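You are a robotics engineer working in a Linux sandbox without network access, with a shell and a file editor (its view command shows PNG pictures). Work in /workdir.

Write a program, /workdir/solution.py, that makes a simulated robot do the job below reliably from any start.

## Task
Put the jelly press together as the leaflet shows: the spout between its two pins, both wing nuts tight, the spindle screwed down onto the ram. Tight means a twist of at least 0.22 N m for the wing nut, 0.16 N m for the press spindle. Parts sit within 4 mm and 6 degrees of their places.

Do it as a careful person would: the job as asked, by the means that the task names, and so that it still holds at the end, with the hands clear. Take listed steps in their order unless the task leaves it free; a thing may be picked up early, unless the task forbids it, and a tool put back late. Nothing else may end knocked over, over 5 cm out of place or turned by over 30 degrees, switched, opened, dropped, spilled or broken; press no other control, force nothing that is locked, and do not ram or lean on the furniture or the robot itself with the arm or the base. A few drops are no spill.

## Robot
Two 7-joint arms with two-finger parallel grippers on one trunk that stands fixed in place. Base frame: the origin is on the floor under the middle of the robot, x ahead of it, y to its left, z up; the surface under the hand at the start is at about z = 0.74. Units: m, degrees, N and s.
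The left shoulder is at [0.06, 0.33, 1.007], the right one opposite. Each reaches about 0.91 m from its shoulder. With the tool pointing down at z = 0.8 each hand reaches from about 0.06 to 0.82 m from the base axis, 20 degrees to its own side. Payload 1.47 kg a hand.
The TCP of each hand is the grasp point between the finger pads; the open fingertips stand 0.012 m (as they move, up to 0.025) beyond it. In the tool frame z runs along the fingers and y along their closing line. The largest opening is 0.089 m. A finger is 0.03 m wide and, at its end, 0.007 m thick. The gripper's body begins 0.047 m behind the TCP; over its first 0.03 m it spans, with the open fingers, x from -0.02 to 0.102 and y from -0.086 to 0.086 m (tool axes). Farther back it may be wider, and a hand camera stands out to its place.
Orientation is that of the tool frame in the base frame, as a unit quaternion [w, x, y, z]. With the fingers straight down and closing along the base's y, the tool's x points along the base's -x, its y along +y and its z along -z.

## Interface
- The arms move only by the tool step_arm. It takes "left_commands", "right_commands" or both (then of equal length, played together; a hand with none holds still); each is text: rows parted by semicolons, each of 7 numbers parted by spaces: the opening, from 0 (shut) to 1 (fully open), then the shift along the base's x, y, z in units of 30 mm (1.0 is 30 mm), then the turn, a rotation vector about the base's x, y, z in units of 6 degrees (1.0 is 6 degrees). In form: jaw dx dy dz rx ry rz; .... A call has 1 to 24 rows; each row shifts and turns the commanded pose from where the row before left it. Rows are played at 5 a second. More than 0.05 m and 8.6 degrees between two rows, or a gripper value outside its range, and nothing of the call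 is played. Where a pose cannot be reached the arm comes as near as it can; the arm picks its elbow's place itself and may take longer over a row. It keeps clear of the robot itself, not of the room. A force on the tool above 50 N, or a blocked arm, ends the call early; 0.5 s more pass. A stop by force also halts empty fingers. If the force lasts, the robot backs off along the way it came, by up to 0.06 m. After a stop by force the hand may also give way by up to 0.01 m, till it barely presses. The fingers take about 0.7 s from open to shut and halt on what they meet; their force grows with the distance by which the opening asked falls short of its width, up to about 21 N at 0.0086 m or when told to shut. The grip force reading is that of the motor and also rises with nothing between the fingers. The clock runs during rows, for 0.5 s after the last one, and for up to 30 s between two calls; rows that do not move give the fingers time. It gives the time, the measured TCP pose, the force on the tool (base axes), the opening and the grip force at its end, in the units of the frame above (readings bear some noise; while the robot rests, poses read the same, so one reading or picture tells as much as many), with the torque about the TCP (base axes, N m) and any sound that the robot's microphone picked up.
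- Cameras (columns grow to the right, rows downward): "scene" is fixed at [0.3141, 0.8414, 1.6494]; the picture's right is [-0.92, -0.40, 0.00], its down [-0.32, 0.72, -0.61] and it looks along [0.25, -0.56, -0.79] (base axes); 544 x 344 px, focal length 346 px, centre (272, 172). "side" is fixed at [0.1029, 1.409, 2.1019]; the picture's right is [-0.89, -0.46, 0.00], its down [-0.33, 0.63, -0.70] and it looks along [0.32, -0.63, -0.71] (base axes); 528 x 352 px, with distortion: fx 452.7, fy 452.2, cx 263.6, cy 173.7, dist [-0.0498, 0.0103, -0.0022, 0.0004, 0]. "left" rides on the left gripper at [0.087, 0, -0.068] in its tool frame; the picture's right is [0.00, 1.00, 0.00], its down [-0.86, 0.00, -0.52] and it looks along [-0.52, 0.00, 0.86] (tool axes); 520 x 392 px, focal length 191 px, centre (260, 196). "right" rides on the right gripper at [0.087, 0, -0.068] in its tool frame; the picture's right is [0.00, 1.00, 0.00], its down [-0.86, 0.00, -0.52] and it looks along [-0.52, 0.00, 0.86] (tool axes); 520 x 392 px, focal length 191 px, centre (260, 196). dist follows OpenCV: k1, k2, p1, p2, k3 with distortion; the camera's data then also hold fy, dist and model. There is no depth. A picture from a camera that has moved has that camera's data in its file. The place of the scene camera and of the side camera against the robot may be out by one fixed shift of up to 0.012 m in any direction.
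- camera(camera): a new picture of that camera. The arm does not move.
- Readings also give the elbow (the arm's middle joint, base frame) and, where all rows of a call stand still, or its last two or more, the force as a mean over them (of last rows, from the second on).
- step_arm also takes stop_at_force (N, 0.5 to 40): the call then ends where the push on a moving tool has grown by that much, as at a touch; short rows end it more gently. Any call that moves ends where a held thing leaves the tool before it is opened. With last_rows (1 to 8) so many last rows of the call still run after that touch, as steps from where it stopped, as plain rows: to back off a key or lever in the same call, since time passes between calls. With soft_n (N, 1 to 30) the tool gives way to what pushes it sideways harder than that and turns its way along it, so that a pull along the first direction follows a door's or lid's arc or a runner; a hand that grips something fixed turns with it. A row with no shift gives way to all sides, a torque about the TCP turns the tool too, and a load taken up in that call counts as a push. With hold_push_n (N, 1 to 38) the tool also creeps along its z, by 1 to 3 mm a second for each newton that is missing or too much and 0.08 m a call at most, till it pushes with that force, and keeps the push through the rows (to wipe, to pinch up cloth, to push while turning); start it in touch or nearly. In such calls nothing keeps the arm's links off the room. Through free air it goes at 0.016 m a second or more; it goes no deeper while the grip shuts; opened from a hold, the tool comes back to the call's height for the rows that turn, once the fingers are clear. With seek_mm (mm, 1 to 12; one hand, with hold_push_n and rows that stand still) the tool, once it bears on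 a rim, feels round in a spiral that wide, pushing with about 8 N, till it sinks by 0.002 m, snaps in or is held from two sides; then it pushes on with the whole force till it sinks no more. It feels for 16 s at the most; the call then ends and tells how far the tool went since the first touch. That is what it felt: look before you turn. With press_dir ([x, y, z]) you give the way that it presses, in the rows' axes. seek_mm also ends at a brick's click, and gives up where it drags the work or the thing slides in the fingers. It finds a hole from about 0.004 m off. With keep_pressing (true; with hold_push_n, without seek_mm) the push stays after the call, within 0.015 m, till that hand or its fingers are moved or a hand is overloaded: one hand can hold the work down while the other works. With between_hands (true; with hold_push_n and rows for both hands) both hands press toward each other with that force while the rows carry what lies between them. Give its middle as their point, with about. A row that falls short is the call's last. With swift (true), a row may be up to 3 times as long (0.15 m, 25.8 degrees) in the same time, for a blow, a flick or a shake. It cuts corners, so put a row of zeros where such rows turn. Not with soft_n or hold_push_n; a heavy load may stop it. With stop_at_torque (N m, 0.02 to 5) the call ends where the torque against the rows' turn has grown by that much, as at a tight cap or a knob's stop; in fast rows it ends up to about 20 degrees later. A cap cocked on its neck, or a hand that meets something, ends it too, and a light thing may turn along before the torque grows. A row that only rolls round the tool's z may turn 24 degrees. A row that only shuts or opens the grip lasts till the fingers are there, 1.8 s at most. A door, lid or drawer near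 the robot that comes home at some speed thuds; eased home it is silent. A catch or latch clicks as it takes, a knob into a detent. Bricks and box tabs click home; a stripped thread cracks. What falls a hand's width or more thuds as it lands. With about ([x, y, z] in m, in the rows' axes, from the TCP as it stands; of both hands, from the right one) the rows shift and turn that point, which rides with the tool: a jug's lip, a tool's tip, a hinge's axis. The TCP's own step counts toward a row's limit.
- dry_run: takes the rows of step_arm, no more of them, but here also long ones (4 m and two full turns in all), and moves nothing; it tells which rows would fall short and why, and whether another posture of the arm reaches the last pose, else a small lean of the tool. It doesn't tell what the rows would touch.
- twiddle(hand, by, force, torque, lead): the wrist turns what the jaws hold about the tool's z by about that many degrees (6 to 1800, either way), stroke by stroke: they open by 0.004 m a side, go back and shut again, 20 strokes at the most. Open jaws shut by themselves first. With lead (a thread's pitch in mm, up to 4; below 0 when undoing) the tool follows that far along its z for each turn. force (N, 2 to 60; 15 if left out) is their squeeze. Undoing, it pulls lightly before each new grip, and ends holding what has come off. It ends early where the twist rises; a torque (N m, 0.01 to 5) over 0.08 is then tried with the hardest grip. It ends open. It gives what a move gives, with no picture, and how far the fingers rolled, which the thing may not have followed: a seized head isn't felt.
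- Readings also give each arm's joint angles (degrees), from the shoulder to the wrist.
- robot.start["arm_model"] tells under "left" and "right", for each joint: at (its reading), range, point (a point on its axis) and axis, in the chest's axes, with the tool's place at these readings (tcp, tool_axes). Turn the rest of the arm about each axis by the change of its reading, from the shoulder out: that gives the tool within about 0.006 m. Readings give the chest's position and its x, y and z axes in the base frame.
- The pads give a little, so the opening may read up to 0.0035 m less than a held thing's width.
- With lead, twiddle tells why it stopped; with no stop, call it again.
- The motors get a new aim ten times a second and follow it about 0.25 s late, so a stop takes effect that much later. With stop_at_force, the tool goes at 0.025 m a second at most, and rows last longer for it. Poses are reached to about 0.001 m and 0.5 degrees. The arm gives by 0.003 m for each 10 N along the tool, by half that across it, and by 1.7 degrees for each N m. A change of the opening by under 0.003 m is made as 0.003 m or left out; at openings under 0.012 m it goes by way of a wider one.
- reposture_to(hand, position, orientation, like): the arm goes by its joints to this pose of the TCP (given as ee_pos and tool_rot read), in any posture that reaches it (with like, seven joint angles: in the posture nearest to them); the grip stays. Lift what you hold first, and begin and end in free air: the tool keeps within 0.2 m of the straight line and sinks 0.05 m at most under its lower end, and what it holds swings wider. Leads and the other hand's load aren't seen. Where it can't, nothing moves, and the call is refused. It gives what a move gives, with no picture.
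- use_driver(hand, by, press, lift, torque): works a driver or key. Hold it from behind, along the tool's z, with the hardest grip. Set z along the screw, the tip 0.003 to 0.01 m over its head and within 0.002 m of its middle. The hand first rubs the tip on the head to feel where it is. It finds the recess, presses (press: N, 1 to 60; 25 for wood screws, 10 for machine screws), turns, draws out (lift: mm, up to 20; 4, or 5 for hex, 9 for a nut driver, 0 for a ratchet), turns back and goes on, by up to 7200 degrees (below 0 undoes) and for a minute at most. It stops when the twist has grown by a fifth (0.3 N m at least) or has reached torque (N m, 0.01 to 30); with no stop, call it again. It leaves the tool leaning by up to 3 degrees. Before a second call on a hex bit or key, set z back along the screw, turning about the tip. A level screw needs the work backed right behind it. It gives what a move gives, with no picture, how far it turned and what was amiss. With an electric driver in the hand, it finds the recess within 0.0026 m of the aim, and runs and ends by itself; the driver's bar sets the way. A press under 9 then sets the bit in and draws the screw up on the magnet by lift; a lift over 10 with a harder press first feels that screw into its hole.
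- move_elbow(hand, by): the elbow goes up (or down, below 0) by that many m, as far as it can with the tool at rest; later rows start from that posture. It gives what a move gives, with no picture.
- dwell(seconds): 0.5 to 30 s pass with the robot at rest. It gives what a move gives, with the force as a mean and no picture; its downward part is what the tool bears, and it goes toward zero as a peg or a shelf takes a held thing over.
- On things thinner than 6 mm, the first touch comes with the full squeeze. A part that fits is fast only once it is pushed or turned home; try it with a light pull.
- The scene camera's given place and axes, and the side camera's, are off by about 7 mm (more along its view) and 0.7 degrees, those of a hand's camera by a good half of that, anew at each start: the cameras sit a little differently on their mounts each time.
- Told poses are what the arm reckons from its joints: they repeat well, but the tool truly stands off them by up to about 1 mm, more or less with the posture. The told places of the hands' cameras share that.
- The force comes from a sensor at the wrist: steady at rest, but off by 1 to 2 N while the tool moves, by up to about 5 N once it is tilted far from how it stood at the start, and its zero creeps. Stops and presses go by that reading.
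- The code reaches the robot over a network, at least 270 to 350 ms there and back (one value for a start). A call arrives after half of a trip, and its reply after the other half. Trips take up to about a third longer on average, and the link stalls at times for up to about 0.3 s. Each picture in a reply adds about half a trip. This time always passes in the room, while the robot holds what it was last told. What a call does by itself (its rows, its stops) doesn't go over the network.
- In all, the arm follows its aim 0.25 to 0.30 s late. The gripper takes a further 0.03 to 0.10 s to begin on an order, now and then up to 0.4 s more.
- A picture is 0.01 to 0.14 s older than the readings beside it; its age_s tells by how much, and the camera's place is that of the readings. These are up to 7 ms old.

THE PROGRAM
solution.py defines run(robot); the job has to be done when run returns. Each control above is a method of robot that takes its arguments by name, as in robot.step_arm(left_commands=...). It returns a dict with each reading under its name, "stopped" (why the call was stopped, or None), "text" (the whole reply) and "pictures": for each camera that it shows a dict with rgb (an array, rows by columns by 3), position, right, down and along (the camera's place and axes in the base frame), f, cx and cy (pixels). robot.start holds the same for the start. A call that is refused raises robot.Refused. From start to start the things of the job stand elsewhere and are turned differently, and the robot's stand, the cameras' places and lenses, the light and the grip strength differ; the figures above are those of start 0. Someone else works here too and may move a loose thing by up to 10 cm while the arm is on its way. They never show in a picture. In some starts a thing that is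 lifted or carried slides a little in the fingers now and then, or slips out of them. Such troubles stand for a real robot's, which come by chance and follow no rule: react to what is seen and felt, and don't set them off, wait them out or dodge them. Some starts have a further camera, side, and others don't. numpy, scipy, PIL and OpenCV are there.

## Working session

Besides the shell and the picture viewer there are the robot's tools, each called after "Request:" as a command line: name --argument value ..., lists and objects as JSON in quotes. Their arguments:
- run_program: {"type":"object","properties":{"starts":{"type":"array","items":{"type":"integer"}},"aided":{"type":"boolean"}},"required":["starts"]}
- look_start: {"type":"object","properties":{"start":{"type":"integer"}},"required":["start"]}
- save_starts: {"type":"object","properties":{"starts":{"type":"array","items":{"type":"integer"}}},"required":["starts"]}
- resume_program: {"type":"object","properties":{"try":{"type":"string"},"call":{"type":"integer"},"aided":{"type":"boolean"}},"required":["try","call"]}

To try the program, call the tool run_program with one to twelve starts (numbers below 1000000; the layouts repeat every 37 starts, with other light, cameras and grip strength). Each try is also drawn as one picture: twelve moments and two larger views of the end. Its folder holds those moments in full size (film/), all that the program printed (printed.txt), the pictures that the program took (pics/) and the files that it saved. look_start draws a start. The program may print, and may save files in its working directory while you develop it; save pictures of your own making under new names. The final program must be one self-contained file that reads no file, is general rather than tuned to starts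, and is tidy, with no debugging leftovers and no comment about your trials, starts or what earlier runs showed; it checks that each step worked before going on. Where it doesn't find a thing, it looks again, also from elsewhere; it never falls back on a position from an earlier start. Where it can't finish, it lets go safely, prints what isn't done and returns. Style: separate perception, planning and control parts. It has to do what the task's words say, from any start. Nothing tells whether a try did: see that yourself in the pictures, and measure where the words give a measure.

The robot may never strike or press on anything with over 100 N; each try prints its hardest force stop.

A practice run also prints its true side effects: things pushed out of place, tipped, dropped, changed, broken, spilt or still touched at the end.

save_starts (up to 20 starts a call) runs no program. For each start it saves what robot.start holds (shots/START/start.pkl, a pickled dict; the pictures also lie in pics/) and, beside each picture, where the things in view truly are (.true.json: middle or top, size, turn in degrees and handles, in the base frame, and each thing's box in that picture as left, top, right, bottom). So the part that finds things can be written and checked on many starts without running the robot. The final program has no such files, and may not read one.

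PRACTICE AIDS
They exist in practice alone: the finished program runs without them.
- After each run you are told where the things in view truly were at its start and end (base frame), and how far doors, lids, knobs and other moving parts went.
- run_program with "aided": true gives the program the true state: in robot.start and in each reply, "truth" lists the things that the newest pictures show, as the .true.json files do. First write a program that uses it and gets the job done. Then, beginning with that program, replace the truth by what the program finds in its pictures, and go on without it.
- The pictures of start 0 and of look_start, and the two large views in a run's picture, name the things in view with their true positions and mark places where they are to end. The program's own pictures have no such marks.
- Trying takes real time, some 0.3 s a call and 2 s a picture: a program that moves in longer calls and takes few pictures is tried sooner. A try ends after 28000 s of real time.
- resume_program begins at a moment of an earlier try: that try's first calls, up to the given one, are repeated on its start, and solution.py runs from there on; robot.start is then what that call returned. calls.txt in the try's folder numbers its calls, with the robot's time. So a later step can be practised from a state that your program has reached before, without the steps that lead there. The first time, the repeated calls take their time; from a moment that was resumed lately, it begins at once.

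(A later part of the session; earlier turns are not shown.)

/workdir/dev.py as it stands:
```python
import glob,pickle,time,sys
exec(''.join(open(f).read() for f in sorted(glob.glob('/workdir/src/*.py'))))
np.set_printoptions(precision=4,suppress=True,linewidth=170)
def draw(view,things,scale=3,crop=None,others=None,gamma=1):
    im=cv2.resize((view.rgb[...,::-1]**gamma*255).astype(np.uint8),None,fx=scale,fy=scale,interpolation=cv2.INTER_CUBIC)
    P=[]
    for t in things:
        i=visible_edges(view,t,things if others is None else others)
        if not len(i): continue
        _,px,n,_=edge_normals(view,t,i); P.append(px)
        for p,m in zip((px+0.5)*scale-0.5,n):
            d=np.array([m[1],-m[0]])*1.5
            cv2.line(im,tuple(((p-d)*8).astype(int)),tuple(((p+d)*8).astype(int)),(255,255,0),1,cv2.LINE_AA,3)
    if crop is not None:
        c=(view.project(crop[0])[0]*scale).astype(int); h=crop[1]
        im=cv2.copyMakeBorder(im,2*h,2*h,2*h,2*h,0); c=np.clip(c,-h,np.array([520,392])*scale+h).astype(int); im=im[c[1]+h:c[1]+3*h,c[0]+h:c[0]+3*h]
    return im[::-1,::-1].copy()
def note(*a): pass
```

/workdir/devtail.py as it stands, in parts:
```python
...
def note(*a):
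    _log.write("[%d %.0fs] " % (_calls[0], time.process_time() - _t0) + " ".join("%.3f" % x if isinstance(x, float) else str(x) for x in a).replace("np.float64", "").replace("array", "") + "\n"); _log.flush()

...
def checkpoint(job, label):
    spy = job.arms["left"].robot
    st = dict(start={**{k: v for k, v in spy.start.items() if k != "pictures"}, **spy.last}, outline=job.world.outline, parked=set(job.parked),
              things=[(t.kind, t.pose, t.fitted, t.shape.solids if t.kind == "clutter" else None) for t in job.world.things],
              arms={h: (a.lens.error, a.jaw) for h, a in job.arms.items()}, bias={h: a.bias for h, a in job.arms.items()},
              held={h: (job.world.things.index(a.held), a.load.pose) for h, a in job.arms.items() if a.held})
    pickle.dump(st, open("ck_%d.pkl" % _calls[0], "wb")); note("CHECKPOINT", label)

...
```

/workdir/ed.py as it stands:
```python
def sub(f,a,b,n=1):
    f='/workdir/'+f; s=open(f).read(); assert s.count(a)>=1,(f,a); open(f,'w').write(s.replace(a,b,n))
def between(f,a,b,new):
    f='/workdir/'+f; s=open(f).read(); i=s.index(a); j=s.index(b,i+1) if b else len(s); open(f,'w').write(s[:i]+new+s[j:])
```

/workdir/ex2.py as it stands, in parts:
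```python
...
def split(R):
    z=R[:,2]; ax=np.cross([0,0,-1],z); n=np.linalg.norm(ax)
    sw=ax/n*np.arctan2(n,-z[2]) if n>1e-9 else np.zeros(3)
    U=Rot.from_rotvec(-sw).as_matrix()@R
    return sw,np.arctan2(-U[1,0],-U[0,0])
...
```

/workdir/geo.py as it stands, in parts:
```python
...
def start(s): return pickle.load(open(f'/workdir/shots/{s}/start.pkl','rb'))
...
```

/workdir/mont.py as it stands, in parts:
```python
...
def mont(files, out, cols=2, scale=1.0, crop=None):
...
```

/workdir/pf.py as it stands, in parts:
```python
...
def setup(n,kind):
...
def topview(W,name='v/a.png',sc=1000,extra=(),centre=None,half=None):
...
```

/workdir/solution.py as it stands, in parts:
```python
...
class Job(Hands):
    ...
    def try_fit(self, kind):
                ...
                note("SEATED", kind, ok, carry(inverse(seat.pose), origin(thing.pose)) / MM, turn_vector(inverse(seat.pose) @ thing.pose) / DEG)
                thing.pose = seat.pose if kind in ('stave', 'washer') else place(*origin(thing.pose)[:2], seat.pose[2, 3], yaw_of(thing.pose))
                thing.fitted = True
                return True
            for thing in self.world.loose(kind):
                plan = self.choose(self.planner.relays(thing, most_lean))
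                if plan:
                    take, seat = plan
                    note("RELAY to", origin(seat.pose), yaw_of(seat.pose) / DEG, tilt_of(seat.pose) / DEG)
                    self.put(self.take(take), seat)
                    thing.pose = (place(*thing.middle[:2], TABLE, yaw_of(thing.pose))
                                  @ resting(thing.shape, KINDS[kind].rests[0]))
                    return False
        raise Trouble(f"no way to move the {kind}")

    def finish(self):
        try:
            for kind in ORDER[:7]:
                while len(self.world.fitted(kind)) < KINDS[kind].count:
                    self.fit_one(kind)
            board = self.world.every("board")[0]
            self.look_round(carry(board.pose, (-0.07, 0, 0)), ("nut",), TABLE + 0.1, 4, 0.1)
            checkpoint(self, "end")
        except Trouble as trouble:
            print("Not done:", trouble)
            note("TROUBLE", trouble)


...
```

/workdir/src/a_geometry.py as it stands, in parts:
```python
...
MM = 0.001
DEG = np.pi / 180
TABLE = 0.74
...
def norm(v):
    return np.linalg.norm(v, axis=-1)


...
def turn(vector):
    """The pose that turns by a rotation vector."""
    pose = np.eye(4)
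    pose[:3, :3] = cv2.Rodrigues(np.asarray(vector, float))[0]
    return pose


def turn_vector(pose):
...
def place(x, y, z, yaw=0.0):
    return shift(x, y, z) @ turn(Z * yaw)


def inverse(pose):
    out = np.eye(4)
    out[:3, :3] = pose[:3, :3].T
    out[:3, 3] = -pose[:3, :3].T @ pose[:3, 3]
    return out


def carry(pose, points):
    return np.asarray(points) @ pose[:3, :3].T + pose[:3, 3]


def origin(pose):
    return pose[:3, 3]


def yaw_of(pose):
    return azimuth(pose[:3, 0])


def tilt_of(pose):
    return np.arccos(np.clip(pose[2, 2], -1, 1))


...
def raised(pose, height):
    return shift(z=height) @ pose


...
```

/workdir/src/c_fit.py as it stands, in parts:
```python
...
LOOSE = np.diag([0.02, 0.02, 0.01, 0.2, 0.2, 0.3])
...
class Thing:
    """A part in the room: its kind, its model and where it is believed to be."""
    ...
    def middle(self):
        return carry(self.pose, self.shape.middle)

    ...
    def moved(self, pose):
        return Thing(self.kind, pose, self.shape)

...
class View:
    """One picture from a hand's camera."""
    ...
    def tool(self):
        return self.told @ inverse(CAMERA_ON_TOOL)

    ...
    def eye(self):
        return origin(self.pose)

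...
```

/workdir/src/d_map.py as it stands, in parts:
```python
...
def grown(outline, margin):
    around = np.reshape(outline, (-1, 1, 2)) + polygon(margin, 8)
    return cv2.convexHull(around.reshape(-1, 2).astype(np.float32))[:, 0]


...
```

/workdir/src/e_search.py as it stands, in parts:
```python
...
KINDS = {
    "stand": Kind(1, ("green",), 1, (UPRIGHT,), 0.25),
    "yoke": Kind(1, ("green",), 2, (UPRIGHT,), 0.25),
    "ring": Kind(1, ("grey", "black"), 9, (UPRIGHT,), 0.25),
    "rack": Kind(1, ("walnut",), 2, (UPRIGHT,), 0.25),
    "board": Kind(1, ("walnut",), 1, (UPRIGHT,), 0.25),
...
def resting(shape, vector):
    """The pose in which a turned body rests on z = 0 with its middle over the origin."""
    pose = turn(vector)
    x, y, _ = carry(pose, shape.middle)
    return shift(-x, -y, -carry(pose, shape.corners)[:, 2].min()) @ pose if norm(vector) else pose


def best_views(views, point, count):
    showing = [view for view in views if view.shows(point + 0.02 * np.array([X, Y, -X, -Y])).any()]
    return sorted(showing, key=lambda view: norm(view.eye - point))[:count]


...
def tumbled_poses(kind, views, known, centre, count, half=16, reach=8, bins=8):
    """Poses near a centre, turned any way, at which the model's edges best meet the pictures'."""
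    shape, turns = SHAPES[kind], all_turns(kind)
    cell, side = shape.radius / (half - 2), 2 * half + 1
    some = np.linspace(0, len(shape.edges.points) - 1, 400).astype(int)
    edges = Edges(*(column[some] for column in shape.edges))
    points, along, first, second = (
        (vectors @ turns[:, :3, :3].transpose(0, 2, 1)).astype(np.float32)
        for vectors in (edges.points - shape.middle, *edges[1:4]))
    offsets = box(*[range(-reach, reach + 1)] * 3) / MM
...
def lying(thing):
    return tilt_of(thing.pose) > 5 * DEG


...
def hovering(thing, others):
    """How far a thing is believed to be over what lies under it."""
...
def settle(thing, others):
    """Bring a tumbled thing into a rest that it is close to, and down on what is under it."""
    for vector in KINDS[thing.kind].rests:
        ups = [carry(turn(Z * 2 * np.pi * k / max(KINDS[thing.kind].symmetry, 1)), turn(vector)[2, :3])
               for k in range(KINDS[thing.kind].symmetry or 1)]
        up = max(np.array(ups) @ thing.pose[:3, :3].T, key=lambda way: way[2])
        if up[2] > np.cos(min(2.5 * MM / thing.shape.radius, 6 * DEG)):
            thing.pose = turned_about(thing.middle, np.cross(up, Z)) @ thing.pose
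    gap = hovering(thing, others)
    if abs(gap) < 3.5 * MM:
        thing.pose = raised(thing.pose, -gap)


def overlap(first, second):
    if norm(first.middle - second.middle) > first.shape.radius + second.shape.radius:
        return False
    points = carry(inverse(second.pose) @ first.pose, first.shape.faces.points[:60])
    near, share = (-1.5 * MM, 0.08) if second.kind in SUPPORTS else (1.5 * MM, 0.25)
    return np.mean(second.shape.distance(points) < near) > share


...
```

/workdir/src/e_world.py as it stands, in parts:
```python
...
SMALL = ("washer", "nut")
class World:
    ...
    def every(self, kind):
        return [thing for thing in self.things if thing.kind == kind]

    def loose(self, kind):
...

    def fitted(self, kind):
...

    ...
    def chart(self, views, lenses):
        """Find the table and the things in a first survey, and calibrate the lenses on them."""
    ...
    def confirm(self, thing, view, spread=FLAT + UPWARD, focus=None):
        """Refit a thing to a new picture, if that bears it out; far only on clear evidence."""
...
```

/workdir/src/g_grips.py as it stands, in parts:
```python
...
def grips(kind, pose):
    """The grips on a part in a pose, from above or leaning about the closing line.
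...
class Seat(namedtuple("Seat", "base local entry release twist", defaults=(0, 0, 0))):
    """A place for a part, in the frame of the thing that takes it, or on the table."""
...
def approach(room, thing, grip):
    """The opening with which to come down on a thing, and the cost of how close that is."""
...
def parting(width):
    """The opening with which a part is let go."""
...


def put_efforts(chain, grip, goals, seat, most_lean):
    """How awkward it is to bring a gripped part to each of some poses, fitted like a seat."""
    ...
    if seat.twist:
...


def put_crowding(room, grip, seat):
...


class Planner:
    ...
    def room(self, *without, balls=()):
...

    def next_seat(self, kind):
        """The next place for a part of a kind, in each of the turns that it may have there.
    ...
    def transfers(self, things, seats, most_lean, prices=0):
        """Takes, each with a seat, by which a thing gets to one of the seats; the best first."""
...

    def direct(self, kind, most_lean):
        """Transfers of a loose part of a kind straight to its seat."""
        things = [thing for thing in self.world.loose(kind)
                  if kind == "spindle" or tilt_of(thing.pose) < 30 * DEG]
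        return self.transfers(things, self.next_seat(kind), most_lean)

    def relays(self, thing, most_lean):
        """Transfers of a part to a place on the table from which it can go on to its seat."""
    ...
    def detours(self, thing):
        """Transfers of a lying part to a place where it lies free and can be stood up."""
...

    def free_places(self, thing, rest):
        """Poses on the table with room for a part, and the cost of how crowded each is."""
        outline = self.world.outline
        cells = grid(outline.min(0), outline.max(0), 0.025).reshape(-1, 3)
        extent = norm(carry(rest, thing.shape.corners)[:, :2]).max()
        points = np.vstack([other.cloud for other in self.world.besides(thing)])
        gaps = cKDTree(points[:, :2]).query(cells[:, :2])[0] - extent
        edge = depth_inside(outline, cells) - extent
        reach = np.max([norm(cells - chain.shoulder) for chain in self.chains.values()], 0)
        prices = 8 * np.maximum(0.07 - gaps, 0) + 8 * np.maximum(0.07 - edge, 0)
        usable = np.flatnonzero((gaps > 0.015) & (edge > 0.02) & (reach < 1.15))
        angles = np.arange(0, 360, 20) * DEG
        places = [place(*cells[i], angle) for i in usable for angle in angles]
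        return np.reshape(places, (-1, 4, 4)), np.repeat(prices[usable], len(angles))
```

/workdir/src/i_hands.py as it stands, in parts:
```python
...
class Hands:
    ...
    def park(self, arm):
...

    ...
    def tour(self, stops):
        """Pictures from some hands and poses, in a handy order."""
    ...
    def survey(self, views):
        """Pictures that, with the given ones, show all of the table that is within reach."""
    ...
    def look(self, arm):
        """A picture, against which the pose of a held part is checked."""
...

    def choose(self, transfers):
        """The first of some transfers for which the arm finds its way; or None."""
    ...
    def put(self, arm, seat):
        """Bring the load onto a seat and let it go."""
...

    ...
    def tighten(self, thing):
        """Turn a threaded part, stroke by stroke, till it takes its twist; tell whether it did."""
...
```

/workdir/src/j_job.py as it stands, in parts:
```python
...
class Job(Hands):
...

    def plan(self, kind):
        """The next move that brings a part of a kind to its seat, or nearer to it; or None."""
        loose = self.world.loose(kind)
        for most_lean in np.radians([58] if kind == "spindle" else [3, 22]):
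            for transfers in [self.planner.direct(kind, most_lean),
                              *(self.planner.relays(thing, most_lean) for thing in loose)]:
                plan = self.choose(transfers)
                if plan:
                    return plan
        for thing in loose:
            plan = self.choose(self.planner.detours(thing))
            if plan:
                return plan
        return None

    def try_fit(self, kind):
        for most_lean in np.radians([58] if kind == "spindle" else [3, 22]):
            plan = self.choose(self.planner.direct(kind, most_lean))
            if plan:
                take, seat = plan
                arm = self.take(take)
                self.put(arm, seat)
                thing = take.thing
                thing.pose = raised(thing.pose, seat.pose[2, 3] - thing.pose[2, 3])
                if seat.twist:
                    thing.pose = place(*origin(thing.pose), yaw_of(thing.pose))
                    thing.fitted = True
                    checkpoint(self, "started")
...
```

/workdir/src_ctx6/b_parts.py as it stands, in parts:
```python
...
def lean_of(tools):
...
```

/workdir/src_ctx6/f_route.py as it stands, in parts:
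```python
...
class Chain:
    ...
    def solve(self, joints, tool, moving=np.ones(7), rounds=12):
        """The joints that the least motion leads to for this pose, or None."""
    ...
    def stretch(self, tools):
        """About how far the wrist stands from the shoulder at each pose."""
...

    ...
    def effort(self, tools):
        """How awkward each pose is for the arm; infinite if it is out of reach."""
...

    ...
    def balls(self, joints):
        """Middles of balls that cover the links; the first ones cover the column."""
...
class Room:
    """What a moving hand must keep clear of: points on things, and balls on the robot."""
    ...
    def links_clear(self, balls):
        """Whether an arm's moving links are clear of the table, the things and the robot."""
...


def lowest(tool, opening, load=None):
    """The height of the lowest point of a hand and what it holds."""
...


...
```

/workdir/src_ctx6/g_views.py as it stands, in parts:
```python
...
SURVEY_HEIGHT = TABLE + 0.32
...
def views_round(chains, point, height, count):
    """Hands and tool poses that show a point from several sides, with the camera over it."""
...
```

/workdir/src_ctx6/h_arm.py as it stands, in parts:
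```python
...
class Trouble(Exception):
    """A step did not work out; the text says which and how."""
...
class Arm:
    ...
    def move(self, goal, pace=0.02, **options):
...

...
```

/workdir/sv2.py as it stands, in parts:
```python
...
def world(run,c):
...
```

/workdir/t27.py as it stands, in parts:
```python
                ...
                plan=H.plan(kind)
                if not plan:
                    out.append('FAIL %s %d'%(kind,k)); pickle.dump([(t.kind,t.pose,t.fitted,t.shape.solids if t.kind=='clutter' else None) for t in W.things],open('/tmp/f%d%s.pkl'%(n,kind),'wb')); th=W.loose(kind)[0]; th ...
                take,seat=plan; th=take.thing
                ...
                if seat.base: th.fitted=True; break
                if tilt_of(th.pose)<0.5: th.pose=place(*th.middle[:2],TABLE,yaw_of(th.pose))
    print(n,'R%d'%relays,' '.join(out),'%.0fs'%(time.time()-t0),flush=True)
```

```bash
cd /workdir && export OMP_NUM_THREADS=1 && python - <<'EOF'
from ed import *
sub('t27.py',"                if not plan:\n","                if not plan or tries==3:\n")
EOF
(python t27.py 0 2 23 36 > /tmp/p0.txt & python t27.py 1 2 23 36 > /tmp/p1.txt; wait); cat > t30.py <<'EOF'
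from pf import *
import dev
dev.note=lambda *a: print('   ',*a)
ims=[]
for a in sys.argv[1:]:
    n,kind=a.split(':'); n=int(n); H=setup(n,kind); W=H.world; P=H.planner; th=W.loose(kind)[0]
    print(n,kind,th.middle,round(tilt_of(th.pose)/DEG),'seat',origin(P.next_seat(kind)[0].pose),[round(norm((origin(P.next_seat(kind)[0].pose)-c.shoulder)[:2]),2) for c in H.chains.values()])
    for ml in np.radians([58] if kind=='spindle' else [3,22]):
        for name,tr in (('direct',P.direct(kind,ml)),('relays',P.relays(th,ml))):
            L=list(itertools.islice(tr,12)); print(name,round(ml/DEG),len(L))
            p=H.choose(iter(L[:3]))
    L=list(itertools.islice(P.detours(th),12)); print('detours',len(L)); H.choose(iter(L[:3]))
    ims.append(topview(W,sc=700))
mont([cv2.copyMakeBorder(i,0,800-i.shape[0],0,1100-i.shape[1],0) if i.shape[0]<800 and i.shape[1]<1100 else cv2.resize(i,(1100,800)) for i in ims],'v/a.png',2,0.8)
EOF
python t30.py 2:spindle 23:spindle 36:spindle 36:stave 16:nut 35:nut
```

```text
2 spindle [0.7236 0.0239 0.764 ] 90 seat [0.6679 0.2627 0.919 ] [np.float64(0.61), np.float64(0.85)]
direct 58 0
relays 58 12
detours 0
23 spindle [ 0.77  -0.15   0.764] 90 seat [0.6655 0.0997 0.919 ] [np.float64(0.65), np.float64(0.74)]
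direct 58 0
relays 58 12
detours 0
36 spindle [ 0.71  -0.15   0.764] 90 seat [0.5982 0.0902 0.919 ] [np.float64(0.59), np.float64(0.68)]
direct 58 12
    no route for left spindle there [ 0.6983 -0.1178  0.779 ] 110.0 35.0
    no route for left spindle there [ 0.6983 -0.1178  0.779 ] 110.0 35.0
    no route for left spindle there [ 0.6983 -0.1178  0.779 ] 110.0 35.0
relays 58 12
detours 0
36 stave [ 0.735  -0.425   0.7877] 0 seat [0.6477 0.0641 0.78  ] [np.float64(0.65), np.float64(0.71)]
direct 3 8
    no route for right stave on [ 0.735 -0.425  0.802] 59.99999999999998 0.0
    no route for right stave on [ 0.735 -0.425  0.802] -120.00000000000001 0.0
    no route for right stave on [ 0.4599 -0.4031  0.802 ] 133.2133977789934 1.2074182697257333e-06
relays 3 12
direct 22 12
    no route for right stave on [ 0.735 -0.425  0.802] 59.99999999999998 0.0
    no route for right stave on [ 0.735 -0.425  0.802] -120.00000000000001 0.0
    no route for right stave on [ 0.4599 -0.4031  0.802 ] 133.2133977789934 1.2074182697257333e-06
relays 22 12
detours 0
16 nut [ 0.4589 -0.2915  0.7509] 139 seat [0.6641 0.2609 0.927 ] [np.float64(0.61), np.float64(0.85)]
direct 3 0
relays 3 0
direct 22 0
relays 22 0
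detours 0
35 nut [ 0.4039 -0.1561  0.7475] 99 seat [0.6964 0.3899 0.927 ] [np.float64(0.64), np.float64(0.96)]
direct 3 0
relays 3 0
direct 22 0
relays 22 0
detours 0
```

```bash
cd /workdir && export OMP_NUM_THREADS=1 && cat > t31.py <<'EOF'
from pf import *
import dev
def why(chain,joints,poses,room):
    for i,pose in enumerate(poses):
        j=chain.solve(joints,pose)
        if j is None: print('    ik',i,len(poses),origin(pose),np.degrees(joints).round(),chain.stretch(pose)); return None
        joints=j
        if not room.links_clear(chain.balls(joints)):
            b=chain.balls(joints)[14:]; print('    links',i,len(poses),origin(pose),np.degrees(joints).round(),'robot',norm(b[:,None]-room.balls[7:]).min(initial=1)-0.12,'things',room.tree.query(b)[0].min()-0.06,'table',b[:,2].min()-0.06-TABLE); return None
    return joints
dev.follow=why; dev.note=lambda *a: print('   ',*a)
for a in sys.argv[1:]:
    n,kind=a.split(':'); n=int(n); H=setup(n,kind); W=H.world; P=H.planner
    H.choose(itertools.islice(P.direct(kind,(58 if kind=='spindle' else 3)*DEG),1))
print(np.degrees(H.chains['left'].limits))
EOF
python t31.py 36:stave 36:spindle 2>&1 | cut -c1-200 | awk 'NR<8 || /no route/ || NR%6==0' | head -50
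```

```text
    no route for right stave on [ 0.735 -0.425  0.802] 59.99999999999998 0.0
    links 37 40 [ 0.6983 -0.1178  0.8166] [ 10.  63.  35.  68.  -9.  30. -42.] robot 0.88 things -0.0032049974445976306 table 0.18649965007980995
    links 38 41 [ 0.6983 -0.1178  0.8166] [  6.  66.  42.  67. -21.  31. -36.] robot 0.88 things 0.0004604126903202804 table 0.1834814844190158
    links 38 41 [ 0.6983 -0.1178  0.8166] [ 14.  61.  28.  68.   1.  29. -48.] robot 0.88 things -0.0053613962448583255 table 0.1893696203171571
    ik 31 62 [0.5712 0.0922 1.08  ] [-89. -36.  81.  98.  59.  85. 165.] 0.5072417188005075
    ik 38 74 [0.6105 0.0258 1.08  ] [ -7.  21.  39.  81.  -0.  67. 167.] 0.5704782547378645
    ik 35 74 [0.4531 0.2916 1.08  ] [-85. -45.  49. 121.  57. 102. 165.] 0.4007175522196742
    ik 38 75 [0.605  0.0296 1.1   ] [ -8.  20.  41.  79.  -0.  70. 168.] 0.5751104548696958
    ik 39 77 [0.5974 0.035  1.125 ] [-10.  19.  42.  77.  -0.  74. 168.] 0.581227476081047
    ik 40 79 [0.5889 0.041  1.15  ] [-11.  18.  43.  74.   0.  77. 168.] 0.587672626775472
    ik 42 83 [0.5774 0.049  1.18  ] [-12.  17.  44.  71.   1.  82. 169.] 0.5957351061823015
    ik 43 86 [0.5598 0.0614 1.22  ] [-11.  15.  43.  65.   2.  89. 169.] 0.6072120949433337
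    ik 44 89 [0.539  0.0759 1.26  ] [ -9.  14.  40.  58.   4.  96. 168.] 0.6193048054701894
    ik 47 94 [0.5076 0.0979 1.31  ] [ -1.  14.  29.  47.   7. 107. 168.] 0.6352869845121578
    no route for left spindle there [ 0.6983 -0.1178  0.779 ] 110.0 35.0
 [  -3.  181.]
```

```bash
cd /workdir && export OMP_NUM_THREADS=1 && cat > t32.py <<'EOF'
from pf import *
import dev, collections
for a in sys.argv[1:]:
    n,kind=a.split(':'); n=int(n); H=setup(n,kind); W=H.world; P=H.planner; th=W.loose(kind)[0]
    print([ (t.middle,tilt_of(t.pose)/DEG) for t in W.loose(kind)])
    wp=P.waiting_places
    def w(thing,rest,onward):
        r=wp(thing,rest,onward); print('  onward',sum(c<np.inf for *_,c in onward),'places',len(r[0]),len(P.free_places(thing,rest)[0])); return r
    P.waiting_places=w
    print('relays',len(list(itertools.islice(P.relays(th,22*DEG),3)))); print('detours',len(list(itertools.islice(P.detours(th),3))))
print(W.outline,[(t.kind,t.middle) for t in W.things if t.kind=='clutter'])
EOF
python t32.py 16:nut 35:nut
```

```text
[(array([ 0.4589, -0.2915,  0.7509]), np.float64(139.4042209947003))]
  onward 40 places 4666 9432
relays 0
  onward 36 places 5248 9162
detours 0
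[(array([ 0.4039, -0.1561,  0.7475]), np.float64(99.03708369337465))]
  onward 40 places 5706 8262
relays 0
  onward 36 places 5841 8046
detours 0
[[ 0.37 -0.39]
 [ 1.07 -0.39]
 [ 1.07  0.89]
 [ 0.37  0.89]] [('clutter', array([0.945, 0.195, 0.89 ])), ('clutter', array([ 1.   , -0.245,  0.835])), ('clutter', array([ 1.05, -0.14,  0.8 ]))]
```

```bash
cd /workdir && export OMP_NUM_THREADS=1 && cat > t32.py <<'EOF'
from pf import *
import dev, collections
for a in sys.argv[1:]:
    n,kind=a.split(':'); n=int(n); H=setup(n,kind); W=H.world; P=H.planner; th=W.loose(kind)[0]
    room=P.room(th)
    for g in grips(kind,th.pose):
        e=[round(float(c.effort(th.pose@g.closing)),1) for c in H.chains.values()]
        if min(e)<np.inf and approach(room,th,g)[1]<np.inf:
            rest=raised(resting(th.shape,KINDS[kind].rests[1]),TABLE); up=raised(np.eye(4),TABLE)
            print(n,'w%.0f'%(g.width*1e3),'lean',round(lean_of(th.pose@g.closing)/DEG),e,'upright lean',round(lean_of(g.pose)/DEG),'low %.1f'%((lowest(up@g.pose,parting(g.width))-TABLE)/MM),'lying lean',round(lean_of(rest@g.pose)/DEG),'low %.1f'%((lowest(rest@g.pose,parting(g.width))-TABLE)/MM))
EOF
python t32.py 35:nut | awk '!s[$2$4$9]++' | head -40;  python t32.py 16:nut | awk '!s[$2$4$9]++' | grep w45
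```

```text
35 w45 lean 9 [inf, 0.2] upright lean 99 low -64.1 lying lean 163 low -263.2
35 w45 lean 13 [inf, 0.2] upright lean 109 low -97.6 lying lean 153 low -257.7
35 w45 lean 13 [inf, 0.2] upright lean 89 low -50.2 lying lean 173 low -265.5
35 w45 lean 22 [inf, 0.4] upright lean 119 low -138.3 lying lean 143 low -240.8
35 w45 lean 22 [inf, 0.4] upright lean 79 low -32.2 lying lean 177 low -266.5
35 w22 lean 9 [0.2, inf] upright lean 90 low -45.5 lying lean 168 low -268.4
35 w22 lean 13 [0.2, inf] upright lean 90 low -45.5 lying lean 160 low -265.8
35 w22 lean 22 [0.4, inf] upright lean 90 low -45.5 lying lean 150 low -255.9
35 w22 lean 20 [0.3, 0.9] upright lean 90 low -45.5 lying lean 166 low -271.9
35 w22 lean 36 [0.6, inf] upright lean 90 low -45.5 lying lean 136 low -226.1
35 w22 lean 35 [0.6, inf] upright lean 90 low -45.5 lying lean 136 low -226.1
35 w22 lean 46 [0.8, inf] upright lean 90 low -45.5 lying lean 126 low -197.2
35 w22 lean 45 [0.8, inf] upright lean 90 low -45.5 lying lean 126 low -197.2
35 w22 lean 55 [1.0, inf] upright lean 90 low -45.5 lying lean 116 low -162.1
35 w12 lean 13 [0.2, 0.7] upright lean 90 low -48.0 lying lean 172 low -274.6
35 w12 lean 10 [0.2, 0.7] upright lean 90 low -48.0 lying lean 172 low -274.6
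35 w12 lean 22 [0.4, 0.9] upright lean 90 low -48.0 lying lean 166 low -275.5
35 w12 lean 20 [0.3, 0.9] upright lean 90 low -48.0 lying lean 166 low -275.5
35 w12 lean 36 [0.6, inf] upright lean 90 low -48.0 lying lean 136 low -229.8
35 w12 lean 35 [0.6, 1.1] upright lean 90 low -48.0 lying lean 136 low -229.8
35 w12 lean 46 [0.8, inf] upright lean 90 low -48.0 lying lean 126 low -200.9
35 w12 lean 45 [0.8, 1.3] upright lean 90 low -48.0 lying lean 126 low -200.9
35 w12 lean 55 [1.0, inf] upright lean 90 low -48.0 lying lean 116 low -165.8
35 w43 lean 9 [inf, 0.2] upright lean 99 low -73.9 lying lean 163 low -263.8
35 w43 lean 0 [inf, 0.0] upright lean 99 low -73.9 lying lean 163 low -263.8
35 w43 lean 13 [inf, 0.2] upright lean 109 low -116.3 lying lean 153 low -255.6
35 w43 lean 10 [inf, 0.2] upright lean 109 low -116.3 lying lean 153 low -255.6
35 w43 lean 13 [inf, 0.2] upright lean 89 low -51.1 lying lean 173 low -268.7
35 w43 lean 10 [inf, 0.2] upright lean 89 low -51.1 lying lean 173 low -268.7
35 w43 lean 22 [inf, 0.4] upright lean 119 low -154.9 lying lean 143 low -239.3
35 w43 lean 20 [inf, 0.3] upright lean 119 low -154.9 lying lean 143 low -239.3
35 w43 lean 22 [inf, 0.4] upright lean 79 low -35.2 lying lean 177 low -269.1
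35 w43 lean 20 [inf, 0.3] upright lean 79 low -35.2 lying lean 177 low -269.1
35 w43 lean 36 [inf, 0.6] upright lean 134 low -203.1 lying lean 128 low -200.9
35 w43 lean 35 [inf, 0.6] upright lean 134 low -203.1 lying lean 128 low -200.9
35 w43 lean 36 [inf, 0.6] upright lean 64 low -13.6 lying lean 162 low -268.9
35 w43 lean 35 [inf, 0.6] upright lean 64 low -13.6 lying lean 162 low -268.9
35 w43 lean 46 [inf, 0.8] upright lean 144 low -227.3 lying lean 118 low -167.2
35 w43 lean 45 [inf, 0.8] upright lean 144 low -227.3 lying lean 118 low -167.2
35 w43 lean 46 [0.8, 0.8] upright lean 54 low -41.2 lying lean 152 low -258.2
16 w45 lean 1 [inf, 0.0] upright lean 139 low -211.4 lying lean 123 low -172.0
16 w45 lean 10 [inf, 0.2] upright lean 149 low -228.7 lying lean 113 low -143.1
16 w45 lean 10 [inf, 0.2] upright lean 129 low -190.9 lying lean 133 low -198.2
16 w45 lean 20 [inf, 0.3] upright lean 159 low -244.3 lying lean 103 low -101.9
16 w45 lean 20 [inf, 0.3] upright lean 119 low -158.0 lying lean 143 low -225.9
16 w45 lean 35 [inf, 0.6] upright lean 174 low -252.8 lying lean 88 low -59.5
16 w45 lean 35 [inf, 0.6] upright lean 104 low -128.8 lying lean 158 low -254.2
16 w45 lean 45 [inf, 0.8] upright lean 94 low -111.7 lying lean 168 low -263.3
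16 w45 lean 55 [inf, 1.0] upright lean 84 low -94.2 lying lean 178 low -264.2
```

```bash
cd /workdir && export OMP_NUM_THREADS=1 && python - <<'EOF'
from ed import *
sub('src/e_search.py','''def best_views(''','''def rests_of(thing):
    """The poses in which a thing rests on z = 0, each with the like side up that is nearest up."""
    count = KINDS[thing.kind].symmetry or 72
    return [max((resting(thing.shape, vector) @ turn(Z * 2 * np.pi * k / count)
                 for k in range(count)), key=lambda rest: rest[2, :3] @ thing.pose[2, :3])
            for vector in KINDS[thing.kind].rests]


def best_views(''')
between('src/e_search.py','''    for vector in KINDS[thing.kind].rests:
        ups =''','''        if up[2] > np.cos''','''    for rest in rests_of(thing):
        up = thing.pose[:3, :3] @ rest[2, :3]
''')
between('src/g_grips.py','    def direct(self','    def free_places','''    def direct(self, things, most_lean):
        """Transfers of one of some parts straight to its seat."""
        kind = things[0].kind
        things = [thing for thing in things if kind == "spindle" or tilt_of(thing.pose) < 30 * DEG]
        return self.transfers(things, self.next_seat(kind), most_lean)

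    def relays(self, thing, most_lean, chain, shunned):
        """Transfers of a part to a place on the table from which an arm can take it to its seat."""
        room, rest, finals = self.room(thing), rests_of(thing)[0], self.next_seat(thing.kind)
        goals, onward = np.array([seat.pose for seat in finals]), []
        for grip in grips(thing.kind, rest):
            efforts = put_efforts(chain, grip, goals, finals[0], most_lean)
            costs = (efforts[i] + put_crowding(room, grip, finals[i])
                     for i in np.argsort(efforts)[:6] if efforts[i] < np.inf)
            onward.append((grip, chain, next((cost for cost in costs if cost < np.inf), np.inf)))
        places, prices = self.waiting_places(thing, rest, onward, shunned)
        tilts = np.radians((0, 12, -12, 24, -24) if thing.kind == "nut" and lying(thing) else (0,))
        rests = [resting(thing.shape, X * tilt) @ rest for tilt in tilts]
        seats = [Seat(None, pose @ rest) for pose in places for rest in rests]
        return self.transfers([thing], seats, np.pi, (prices[:, None] + abs(tilts)).ravel())

    def detours(self, thing):
        """Transfers of a lying part to a place where it lies free and can be stood up."""
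        seats, prices = [], []
        for rest in rests_of(thing)[1:]:
            onward = [(grip, chain, lean_of(grip.pose)) for grip in grips(thing.kind, rest)
                      if lean_of(grip.pose) < 70 * DEG for chain in self.chains.values()]
            places, more = self.waiting_places(thing, rest, onward)
            seats += [Seat(None, pose @ rest, 8 * MM, 8 * MM) for pose in places]
            prices += list(more)
        return self.transfers([thing], seats, np.pi, np.array(prices))

    def waiting_places(self, thing, rest, onward, shunned=()):
        """Free places at which a part at rest can be taken by a grip that goes on, with costs."""
        places, prices = self.free_places(thing, rest)
        best, alone = np.full(len(places), np.inf), Thing(thing.kind, raised(rest, TABLE))
        for grip, chain, cost in onward:
            if cost < np.inf and approach(Room([]), alone, grip)[1] < np.inf:
                best = np.minimum(best, chain.effort(places @ rest @ grip.pose) + grip.price + cost)
        for pose in shunned:
            best[norm(places[:, :2, 3] - origin(pose)[:2]) < 0.1] = np.inf
        return places[best < np.inf], (prices + best)[best < np.inf]

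''')
between('src/j_job.py','    def plan(self','    def try_fit','''    def plan(self, kind):
        """The next move that brings a part of a kind to its seat, or nearer to it; or None."""
        loose, goal = self.world.loose(kind), origin(self.planner.next_seat(kind)[0].pose)
        chains = sorted(self.chains.values(), key=lambda chain: norm(chain.shoulder - goal))
        for most_lean in np.radians([58] if kind == "spindle" else [3, 22]):
            plan = self.choose(self.planner.direct(loose, most_lean))
            for chain, thing in itertools.product(chains, loose):
                plan = plan or self.plan_relay(thing, most_lean, chain)
            if plan:
                return plan
        return next(filter(None, (self.choose(self.planner.detours(t)) for t in loose)), None)

    def plan_relay(self, thing, most_lean, chain):
        """A move to a place on the table from which the part is sure to go on; or None."""
        pose, shunned = thing.pose, []
        for _ in range(4):
            plan = self.choose(self.planner.relays(thing, most_lean, chain, shunned))
            if not plan:
                return None
            thing.pose = set_down(thing.moved(plan[1].pose))
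            onward, thing.pose = self.choose(self.planner.direct([thing], most_lean)), pose
            if onward:
                return plan
            shunned.append(plan[1].pose)
        return None

''')
sub('src/e_search.py','''def overlap(''','''def set_down(thing):
    """The pose on the table into which a thing falls that is let go close to one of its rests."""
    rest = max(rests_of(thing), key=lambda rest: rest[2, :3] @ thing.pose[2, :3])
    return place(*thing.middle[:2], TABLE, yaw_of(thing.pose @ inverse(rest))) @ rest


def overlap(''')
sub('t27.py',"if tilt_of(th.pose)<0.5: th.pose=place(*th.middle[:2],TABLE,yaw_of(th.pose))","th.pose=set_down(th)")
EOF
rm /tmp/f*.pkl; (python t27.py 0 2 8 6 10 16 23 33 34 35 36 > /tmp/p0.txt & python t27.py 1 2 8 6 10 16 23 33 34 35 36 > /tmp/p1.txt; wait); sort -n /tmp/p0.txt /tmp/p1.txt
```

```text
2 R7 [relay nut r w45/67 lean0,0 tilt98] [relay nut r w45/67 lean35,39 tilt24] [relay spi r w52/74 lean45,45 tilt90] [put spi r w52/74 lean35,55] 23s
6 R6 [relay sta l w12/26 lean35,55] [relay nut r w45/67 lean35,39 tilt24] [relay spi r w52/74 lean10,10 tilt90] [put spi r w52/74 lean35,55] 17s
8 R8 [relay sta l w12/26 lean0,0 tilt90] [relay sta l w12/34 lean45,45] [relay spi r w15/37 lean10,10 tilt90] [put spi l w52/74 lean55,35] 24s
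10 R6 [relay sta l w12/26 lean1,0 tilt90] [relay sta l w12/34 lean55,35] [relay spi r w52/74 lean35,35 tilt90] [put spi r w52/74 lean35,55] 34s
16 R10 [relay nut r w45/67 lean35,6 tilt98] [relay nut r w45/67 lean35,39 tilt24] [put spi r w48/70 lean35,35] 23s
23 R8 [relay sta r w31/45 lean1,0 tilt90] [relay sta r w31/53 lean35,55] [relay spi r w15/37 lean45,45 tilt90] [put spi l w52/74 lean35,55] 23s
33 R3 [relay sta r w12/34 lean45,45] [relay nut l w45/67 lean35,39 tilt24] [put spi r w48/70 lean10,10] 17s
34 R5 [relay sta r w27/41 lean35,54 lev] [put spi r w52/74 lean35,55] 18s
35 R5 [relay nut r w45/67 lean9,1 tilt98] [relay nut r w45/67 lean35,39 tilt24] [put spi r w48/62 lean35,55 lev] 23s
36 R6 [relay sta r w31/39 lean45,45] [relay nut l w45/67 lean35,39 tilt24] [relay spi r w15/37 lean0,0 tilt90] [put spi l w52/74 lean55,35] 34s
```

```bash
cd /workdir && for r in runs/0{1,2,3}*; do [ -f $r/log.txt ] || continue; n=$(grep -c "TAKE" $r/log.txt); [ $n -gt 2 ] && echo "$(basename $r) takes $n slips $(grep -c 'LOST.*slipped' $r/log.txt) moved $(grep -c MOVED $r/log.txt) lost $(grep -c 'LOST.*not where' $r/log.txt)"; done; grep -B7 -h "LOST.*slipped" runs/0{1,2,3}*/log.txt | grep -E "TAKE|LOST|x\[" | sed 's/ [0-9]*s\]/]/; s/  */ /g; s/\[ /[/g; s/ F \[.*\] w/ w/' | cut -c1-150 | tail -50
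```

```text
012_start117 takes 8 slips 0 moved 0 lost 8
018_start117 takes 18 slips 0 moved 0 lost 1
020_start38 takes 8 slips 1 moved 17 lost 0
020_start39 takes 10 slips 1 moved 19 lost 1
021_start38 takes 12 slips 1 moved 2 lost 0
021_start42 takes 18 slips 0 moved 2 lost 1
021_start44 takes 12 slips 0 moved 4 lost 0
021_start46 takes 16 slips 0 moved 3 lost 0
[185] . l 3x[-0.1 -0.4 -4.4 0. 0. -0.2] p [484.6 -196.9 868.2] w28.1 g0 
[186] . l 7x[-0.1 0. -24.4 0.1 0. 0.3] {'stop_at_force': 6} p [484.7 -197.2 843.7] w28.1 g0 
[187] . l 3x[0. 0. 0. 0. 0. 0.] p [484.7 -197.2 843.9] w6.0 g27 
[188] . l 9x[0. 0. 30. 0. 0. 0.] p [484.5 -197.1 873.9] w6.0 g27 
[190] . l 22x[136. 460. 129.8 -1. -0.7 101.3] p [544.8 14.9 1002.8] w0.0 g22 stopped in row 14 (left hand): the held thing left the tool; the commande
[190] LOST the stave slipped out of the fingers
[74] . l 3x[0.1 -0.3 -4.5 -0. 0. -0.1] p [810.9 523.4 793.3] w45.9 g0 
[75] . l 6x[-0.7 0.1 -15.2 0. 0.2 -0. ] {'stop_at_force': 6} p [809.9 523.7 777.8] w45.9 g0 
[76] . l 3x[0. 0. 0. 0. 0. 0.] p [810. 523.8 777.9] w24.1 g26 
[77] . l 9x[0. 0. 30. 0. 0. 0.] p [809.5 523.4 808.1] w24.1 g26 
[79] . l 14x[-132.8 93.3 86.1 -1.4 -1. -56. ] p [809.2 523.2 887.1] w0.0 g18 stopped in row 5 (left hand): the held thing left the tool; the commanded
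[79] LOST the ring slipped out of the fingers
[44] . l 7x[-0.5 -0.6 -23.3 -0.1 0.1 -0.1] {'stop_at_force': 6} p [597.3 598.2 769. ] w27.5 g0 
[45] . l 3x[0. 0. 0. 0. 0. 0.] p [597. 598.3 769.3] w6.5 g20 
[46] . l 9x[0. 0. 30. 0. 0. 0.] p [597.2 598.1 798.2] w7.3 g20 
[48] . l 22x[40.9 -393.3 191. 2.9 0.5 -5.2] p [638.6 205.7 989.4] w10.0 g20 
[49] . l 4x[9.7 -99.3 -0.2 0.5 0. -1.4] p [647. 105.5 989.9] w0.0 g17 stopped in row 4 (left hand): the held thing left the tool; the commanded pose i
[49] LOST the pan slipped out of the fingers
[154] . l 3x[0. 0.3 -3.8 0.2 0.1 -0.1] p [438.9 -39.2 867.9] w34.0 g0 
[155] . l 12x[-0.6 -0.5 -48.3 -0.1 -0.2 -0.2] {'stop_at_force': 6} p [437.7 -40.2 820.1] w34.0 g0 
[156] . l 3x[0. 0. 0. 0. 0. 0.] p [437.8 -40.2 820.2] w12.1 g28 
[157] . l 9x[0. 0. 30. 0. 0. 0.] p [438.1 -40.9 850.1] w12.1 g28 
[159] . l 22x[254.7 389.3 130.2 -0. -0.3 -105.4] p [551.8 135.2 981.1] w0.0 g23 stopped in row 14 (left hand): the held thing left the tool; the comma
[159] LOST the stave slipped out of the fingers
```

```bash
cd /workdir && cp -r src src_ctx8 && cat > src/j_job.py <<'EOF'


# =============================================================================================
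# The job
# =============================================================================================

ORDER = ("pan", "ring", "stave", "hoop", "ram", "yoke", "washer", "nut", "spindle")
PATIENCE = 14             # moves and setbacks allowed for getting one part in


class Job(Hands):
    """Works through the leaflet, part by part."""

    def work(self, start):
        """Do the job, and tell what is left undone."""
        try:
            self.begin(start)
            self.assemble()
        except Trouble as trouble:
            print("Stopped:", trouble)
            note("TROUBLE", trouble)
        self.clear_away()
        return self.undone()

    def undone(self):
        return [kind for kind in ORDER if len(self.world.fitted(kind)) < KINDS[kind].count]

    def begin(self, start):
        views = [View(start["pictures"][hand], arm.lens, arm.opening)
                 for hand, arm in self.arms.items()]
        for arm in self.arms.values():
            arm.move(raised(arm.tool, max(SURVEY_HEIGHT - arm.tool[2, 3], 0)))
        self.world.chart(self.survey(views), [arm.lens for arm in self.arms.values()])

    def assemble(self):
        tries, most = 0, 0
        while self.undone():
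            count = sum(thing.fitted for thing in self.world.things)
            tries, most = (tries + 1) * (count <= most), max(count, most)
            kind = self.undone()[0]
            checkpoint(self, kind)
            if tries > PATIENCE:
                raise Trouble(f"the {kind} can't be got into its place")
            try:
                self.advance(kind)
            except Setback as setback:
                print("Setback:", setback)
                note("LOST", setback)
                self.recover(setback.thing)

    def clear_away(self):
        for arm in self.arms.values():
            with contextlib.suppress(Setback):
                self.empty_hand(arm)
        for arm in self.arms.values():
            with contextlib.suppress(Setback):
                self.park(arm)

    def advance(self, kind):
        """Make one move that brings a part of a kind into its place, or nearer to it."""
        for needed in ("stand", kind):
            if not self.world.loose(needed) and not self.seek(needed):
                raise Trouble(f"the {needed} is not to be found")
        plan = self.plan(kind)
        if not plan:
            raise Setback(f"there is no way to move the {kind}", self.world.loose(kind)[0])
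        take, seat = plan
        thing, tumbled = take.thing, lying(take.thing)
        arm = self.take(take)
        self.put(arm, seat)
        if seat.twist:
            thing.pose = place(*origin(thing.pose)[:2], seat.pose[2, 3], yaw_of(thing.pose))
            checkpoint(self, "started")
            self.tighten(thing)
            thing.fitted = True
        elif seat.base:
            thing.pose = seat.pose
            confirmed = self.world.confirm(thing, arm.look(), LOOSE * 0.2)
            note("SEATED", kind, confirmed, carry(inverse(seat.pose), origin(thing.pose)) / MM, turn_vector(inverse(seat.pose) @ thing.pose) / DEG)
            if not (confirmed and accept_if_seated(self.world, thing)):
                raise Setback(f"the {kind} does not look seated", thing)
        else:
            note("RELAY to", origin(seat.pose), tilt_of(seat.pose) / DEG)
            thing.pose = set_down(thing)
            if tumbled:
                self.recover(thing)

    def plan(self, kind):
        """The next move for a part of a kind; or None."""
        loose, goal = self.world.loose(kind), origin(self.planner.next_seat(kind)[0].pose)
        chains = sorted(self.chains.values(), key=lambda chain: norm(chain.shoulder - goal))
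        for most_lean in np.radians([58] if kind == "spindle" else [3, 22]):
            plan = self.choose(self.planner.direct(loose, most_lean))
            for chain, thing in itertools.product(chains, loose):
                plan = plan or self.plan_relay(thing, most_lean, chain)
            if plan:
                return plan
        return next(filter(None, (self.choose(self.planner.detours(t)) for t in loose)), None)

    def plan_relay(self, thing, most_lean, chain):
        """A move to a place on the table from which the part is sure to go on; or None."""
        pose, shunned = thing.pose, []
        for _ in range(4):
            plan = self.choose(self.planner.relays(thing, most_lean, chain, shunned))
            if not plan:
                return None
            thing.pose = set_down(thing.moved(plan[1].pose))
            onward, thing.pose = self.choose(self.planner.direct([thing], most_lean)), pose
            if onward:
                return plan
            shunned.append(plan[1].pose)
        return None

    def recover(self, thing):
        """Free the hands, and find out afresh where a thing is that is in doubt."""
        for arm in self.arms.values():
            try:
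                self.empty_hand(arm)
            except Setback as setback:
                self.recover(setback.thing)
        if thing in self.world.things:
            self.world.things.remove(thing)
            thing.pose = raised(thing.pose, -max(hovering(thing, self.world.things), 0))
            self.seek(thing.kind, thing)

    def seek(self, kind, hint=None):
        """Look for a missing part: round where it was or belongs, then all over the table."""
        known = len(self.world.every(kind))

        def found():
            return len(self.world.every(kind)) > known

        hints = [hint] if hint else []
        if kind in SMALL:
            for point in [h.middle for h in hints if hint.pose[2, 3] < TABLE + 0.02] or self.world.homes(kind) * (not hint):
                self.look_closely(point, kind, hints)
        for point in [h.middle for h in hints] + [None]:
            if found():
                break
            if point is None:
                views, region = self.survey([]), grown(self.world.outline, 0.02)
            else:
                views = self.tour(views_round(self.chains, self.planner.room(), point, 0.24, 3))
                region = grown(point[:2], 0.2)
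            self.take_stock(views, region, [kind] * (kind not in SMALL), hints)
            if kind in SMALL:
                for spot in glimpses(kind, views, self.world.things, region, hints):
                    if not found():
                        self.look_closely(spot, kind, hints)
        return found()

    def look_closely(self, point, kind, hints):
        views = self.tour(views_round(self.chains, self.planner.room(), point, 0.1, 4))
        self.take_stock(views, grown(point[:2], 0.14), [kind], hints)

    def take_stock(self, views, region, kinds, hints):
        self.world.take_stock(views, region, kinds, hints)
        for kind in ORDER:
            for thing in self.world.loose(kind):
                accept_if_seated(self.world, thing)


def run(robot):
    undone = Job(robot).work(robot.start)
    print("Not done: " + ", ".join(undone) if undone else "The press is put together.")
EOF
```

```text
(no output)
```

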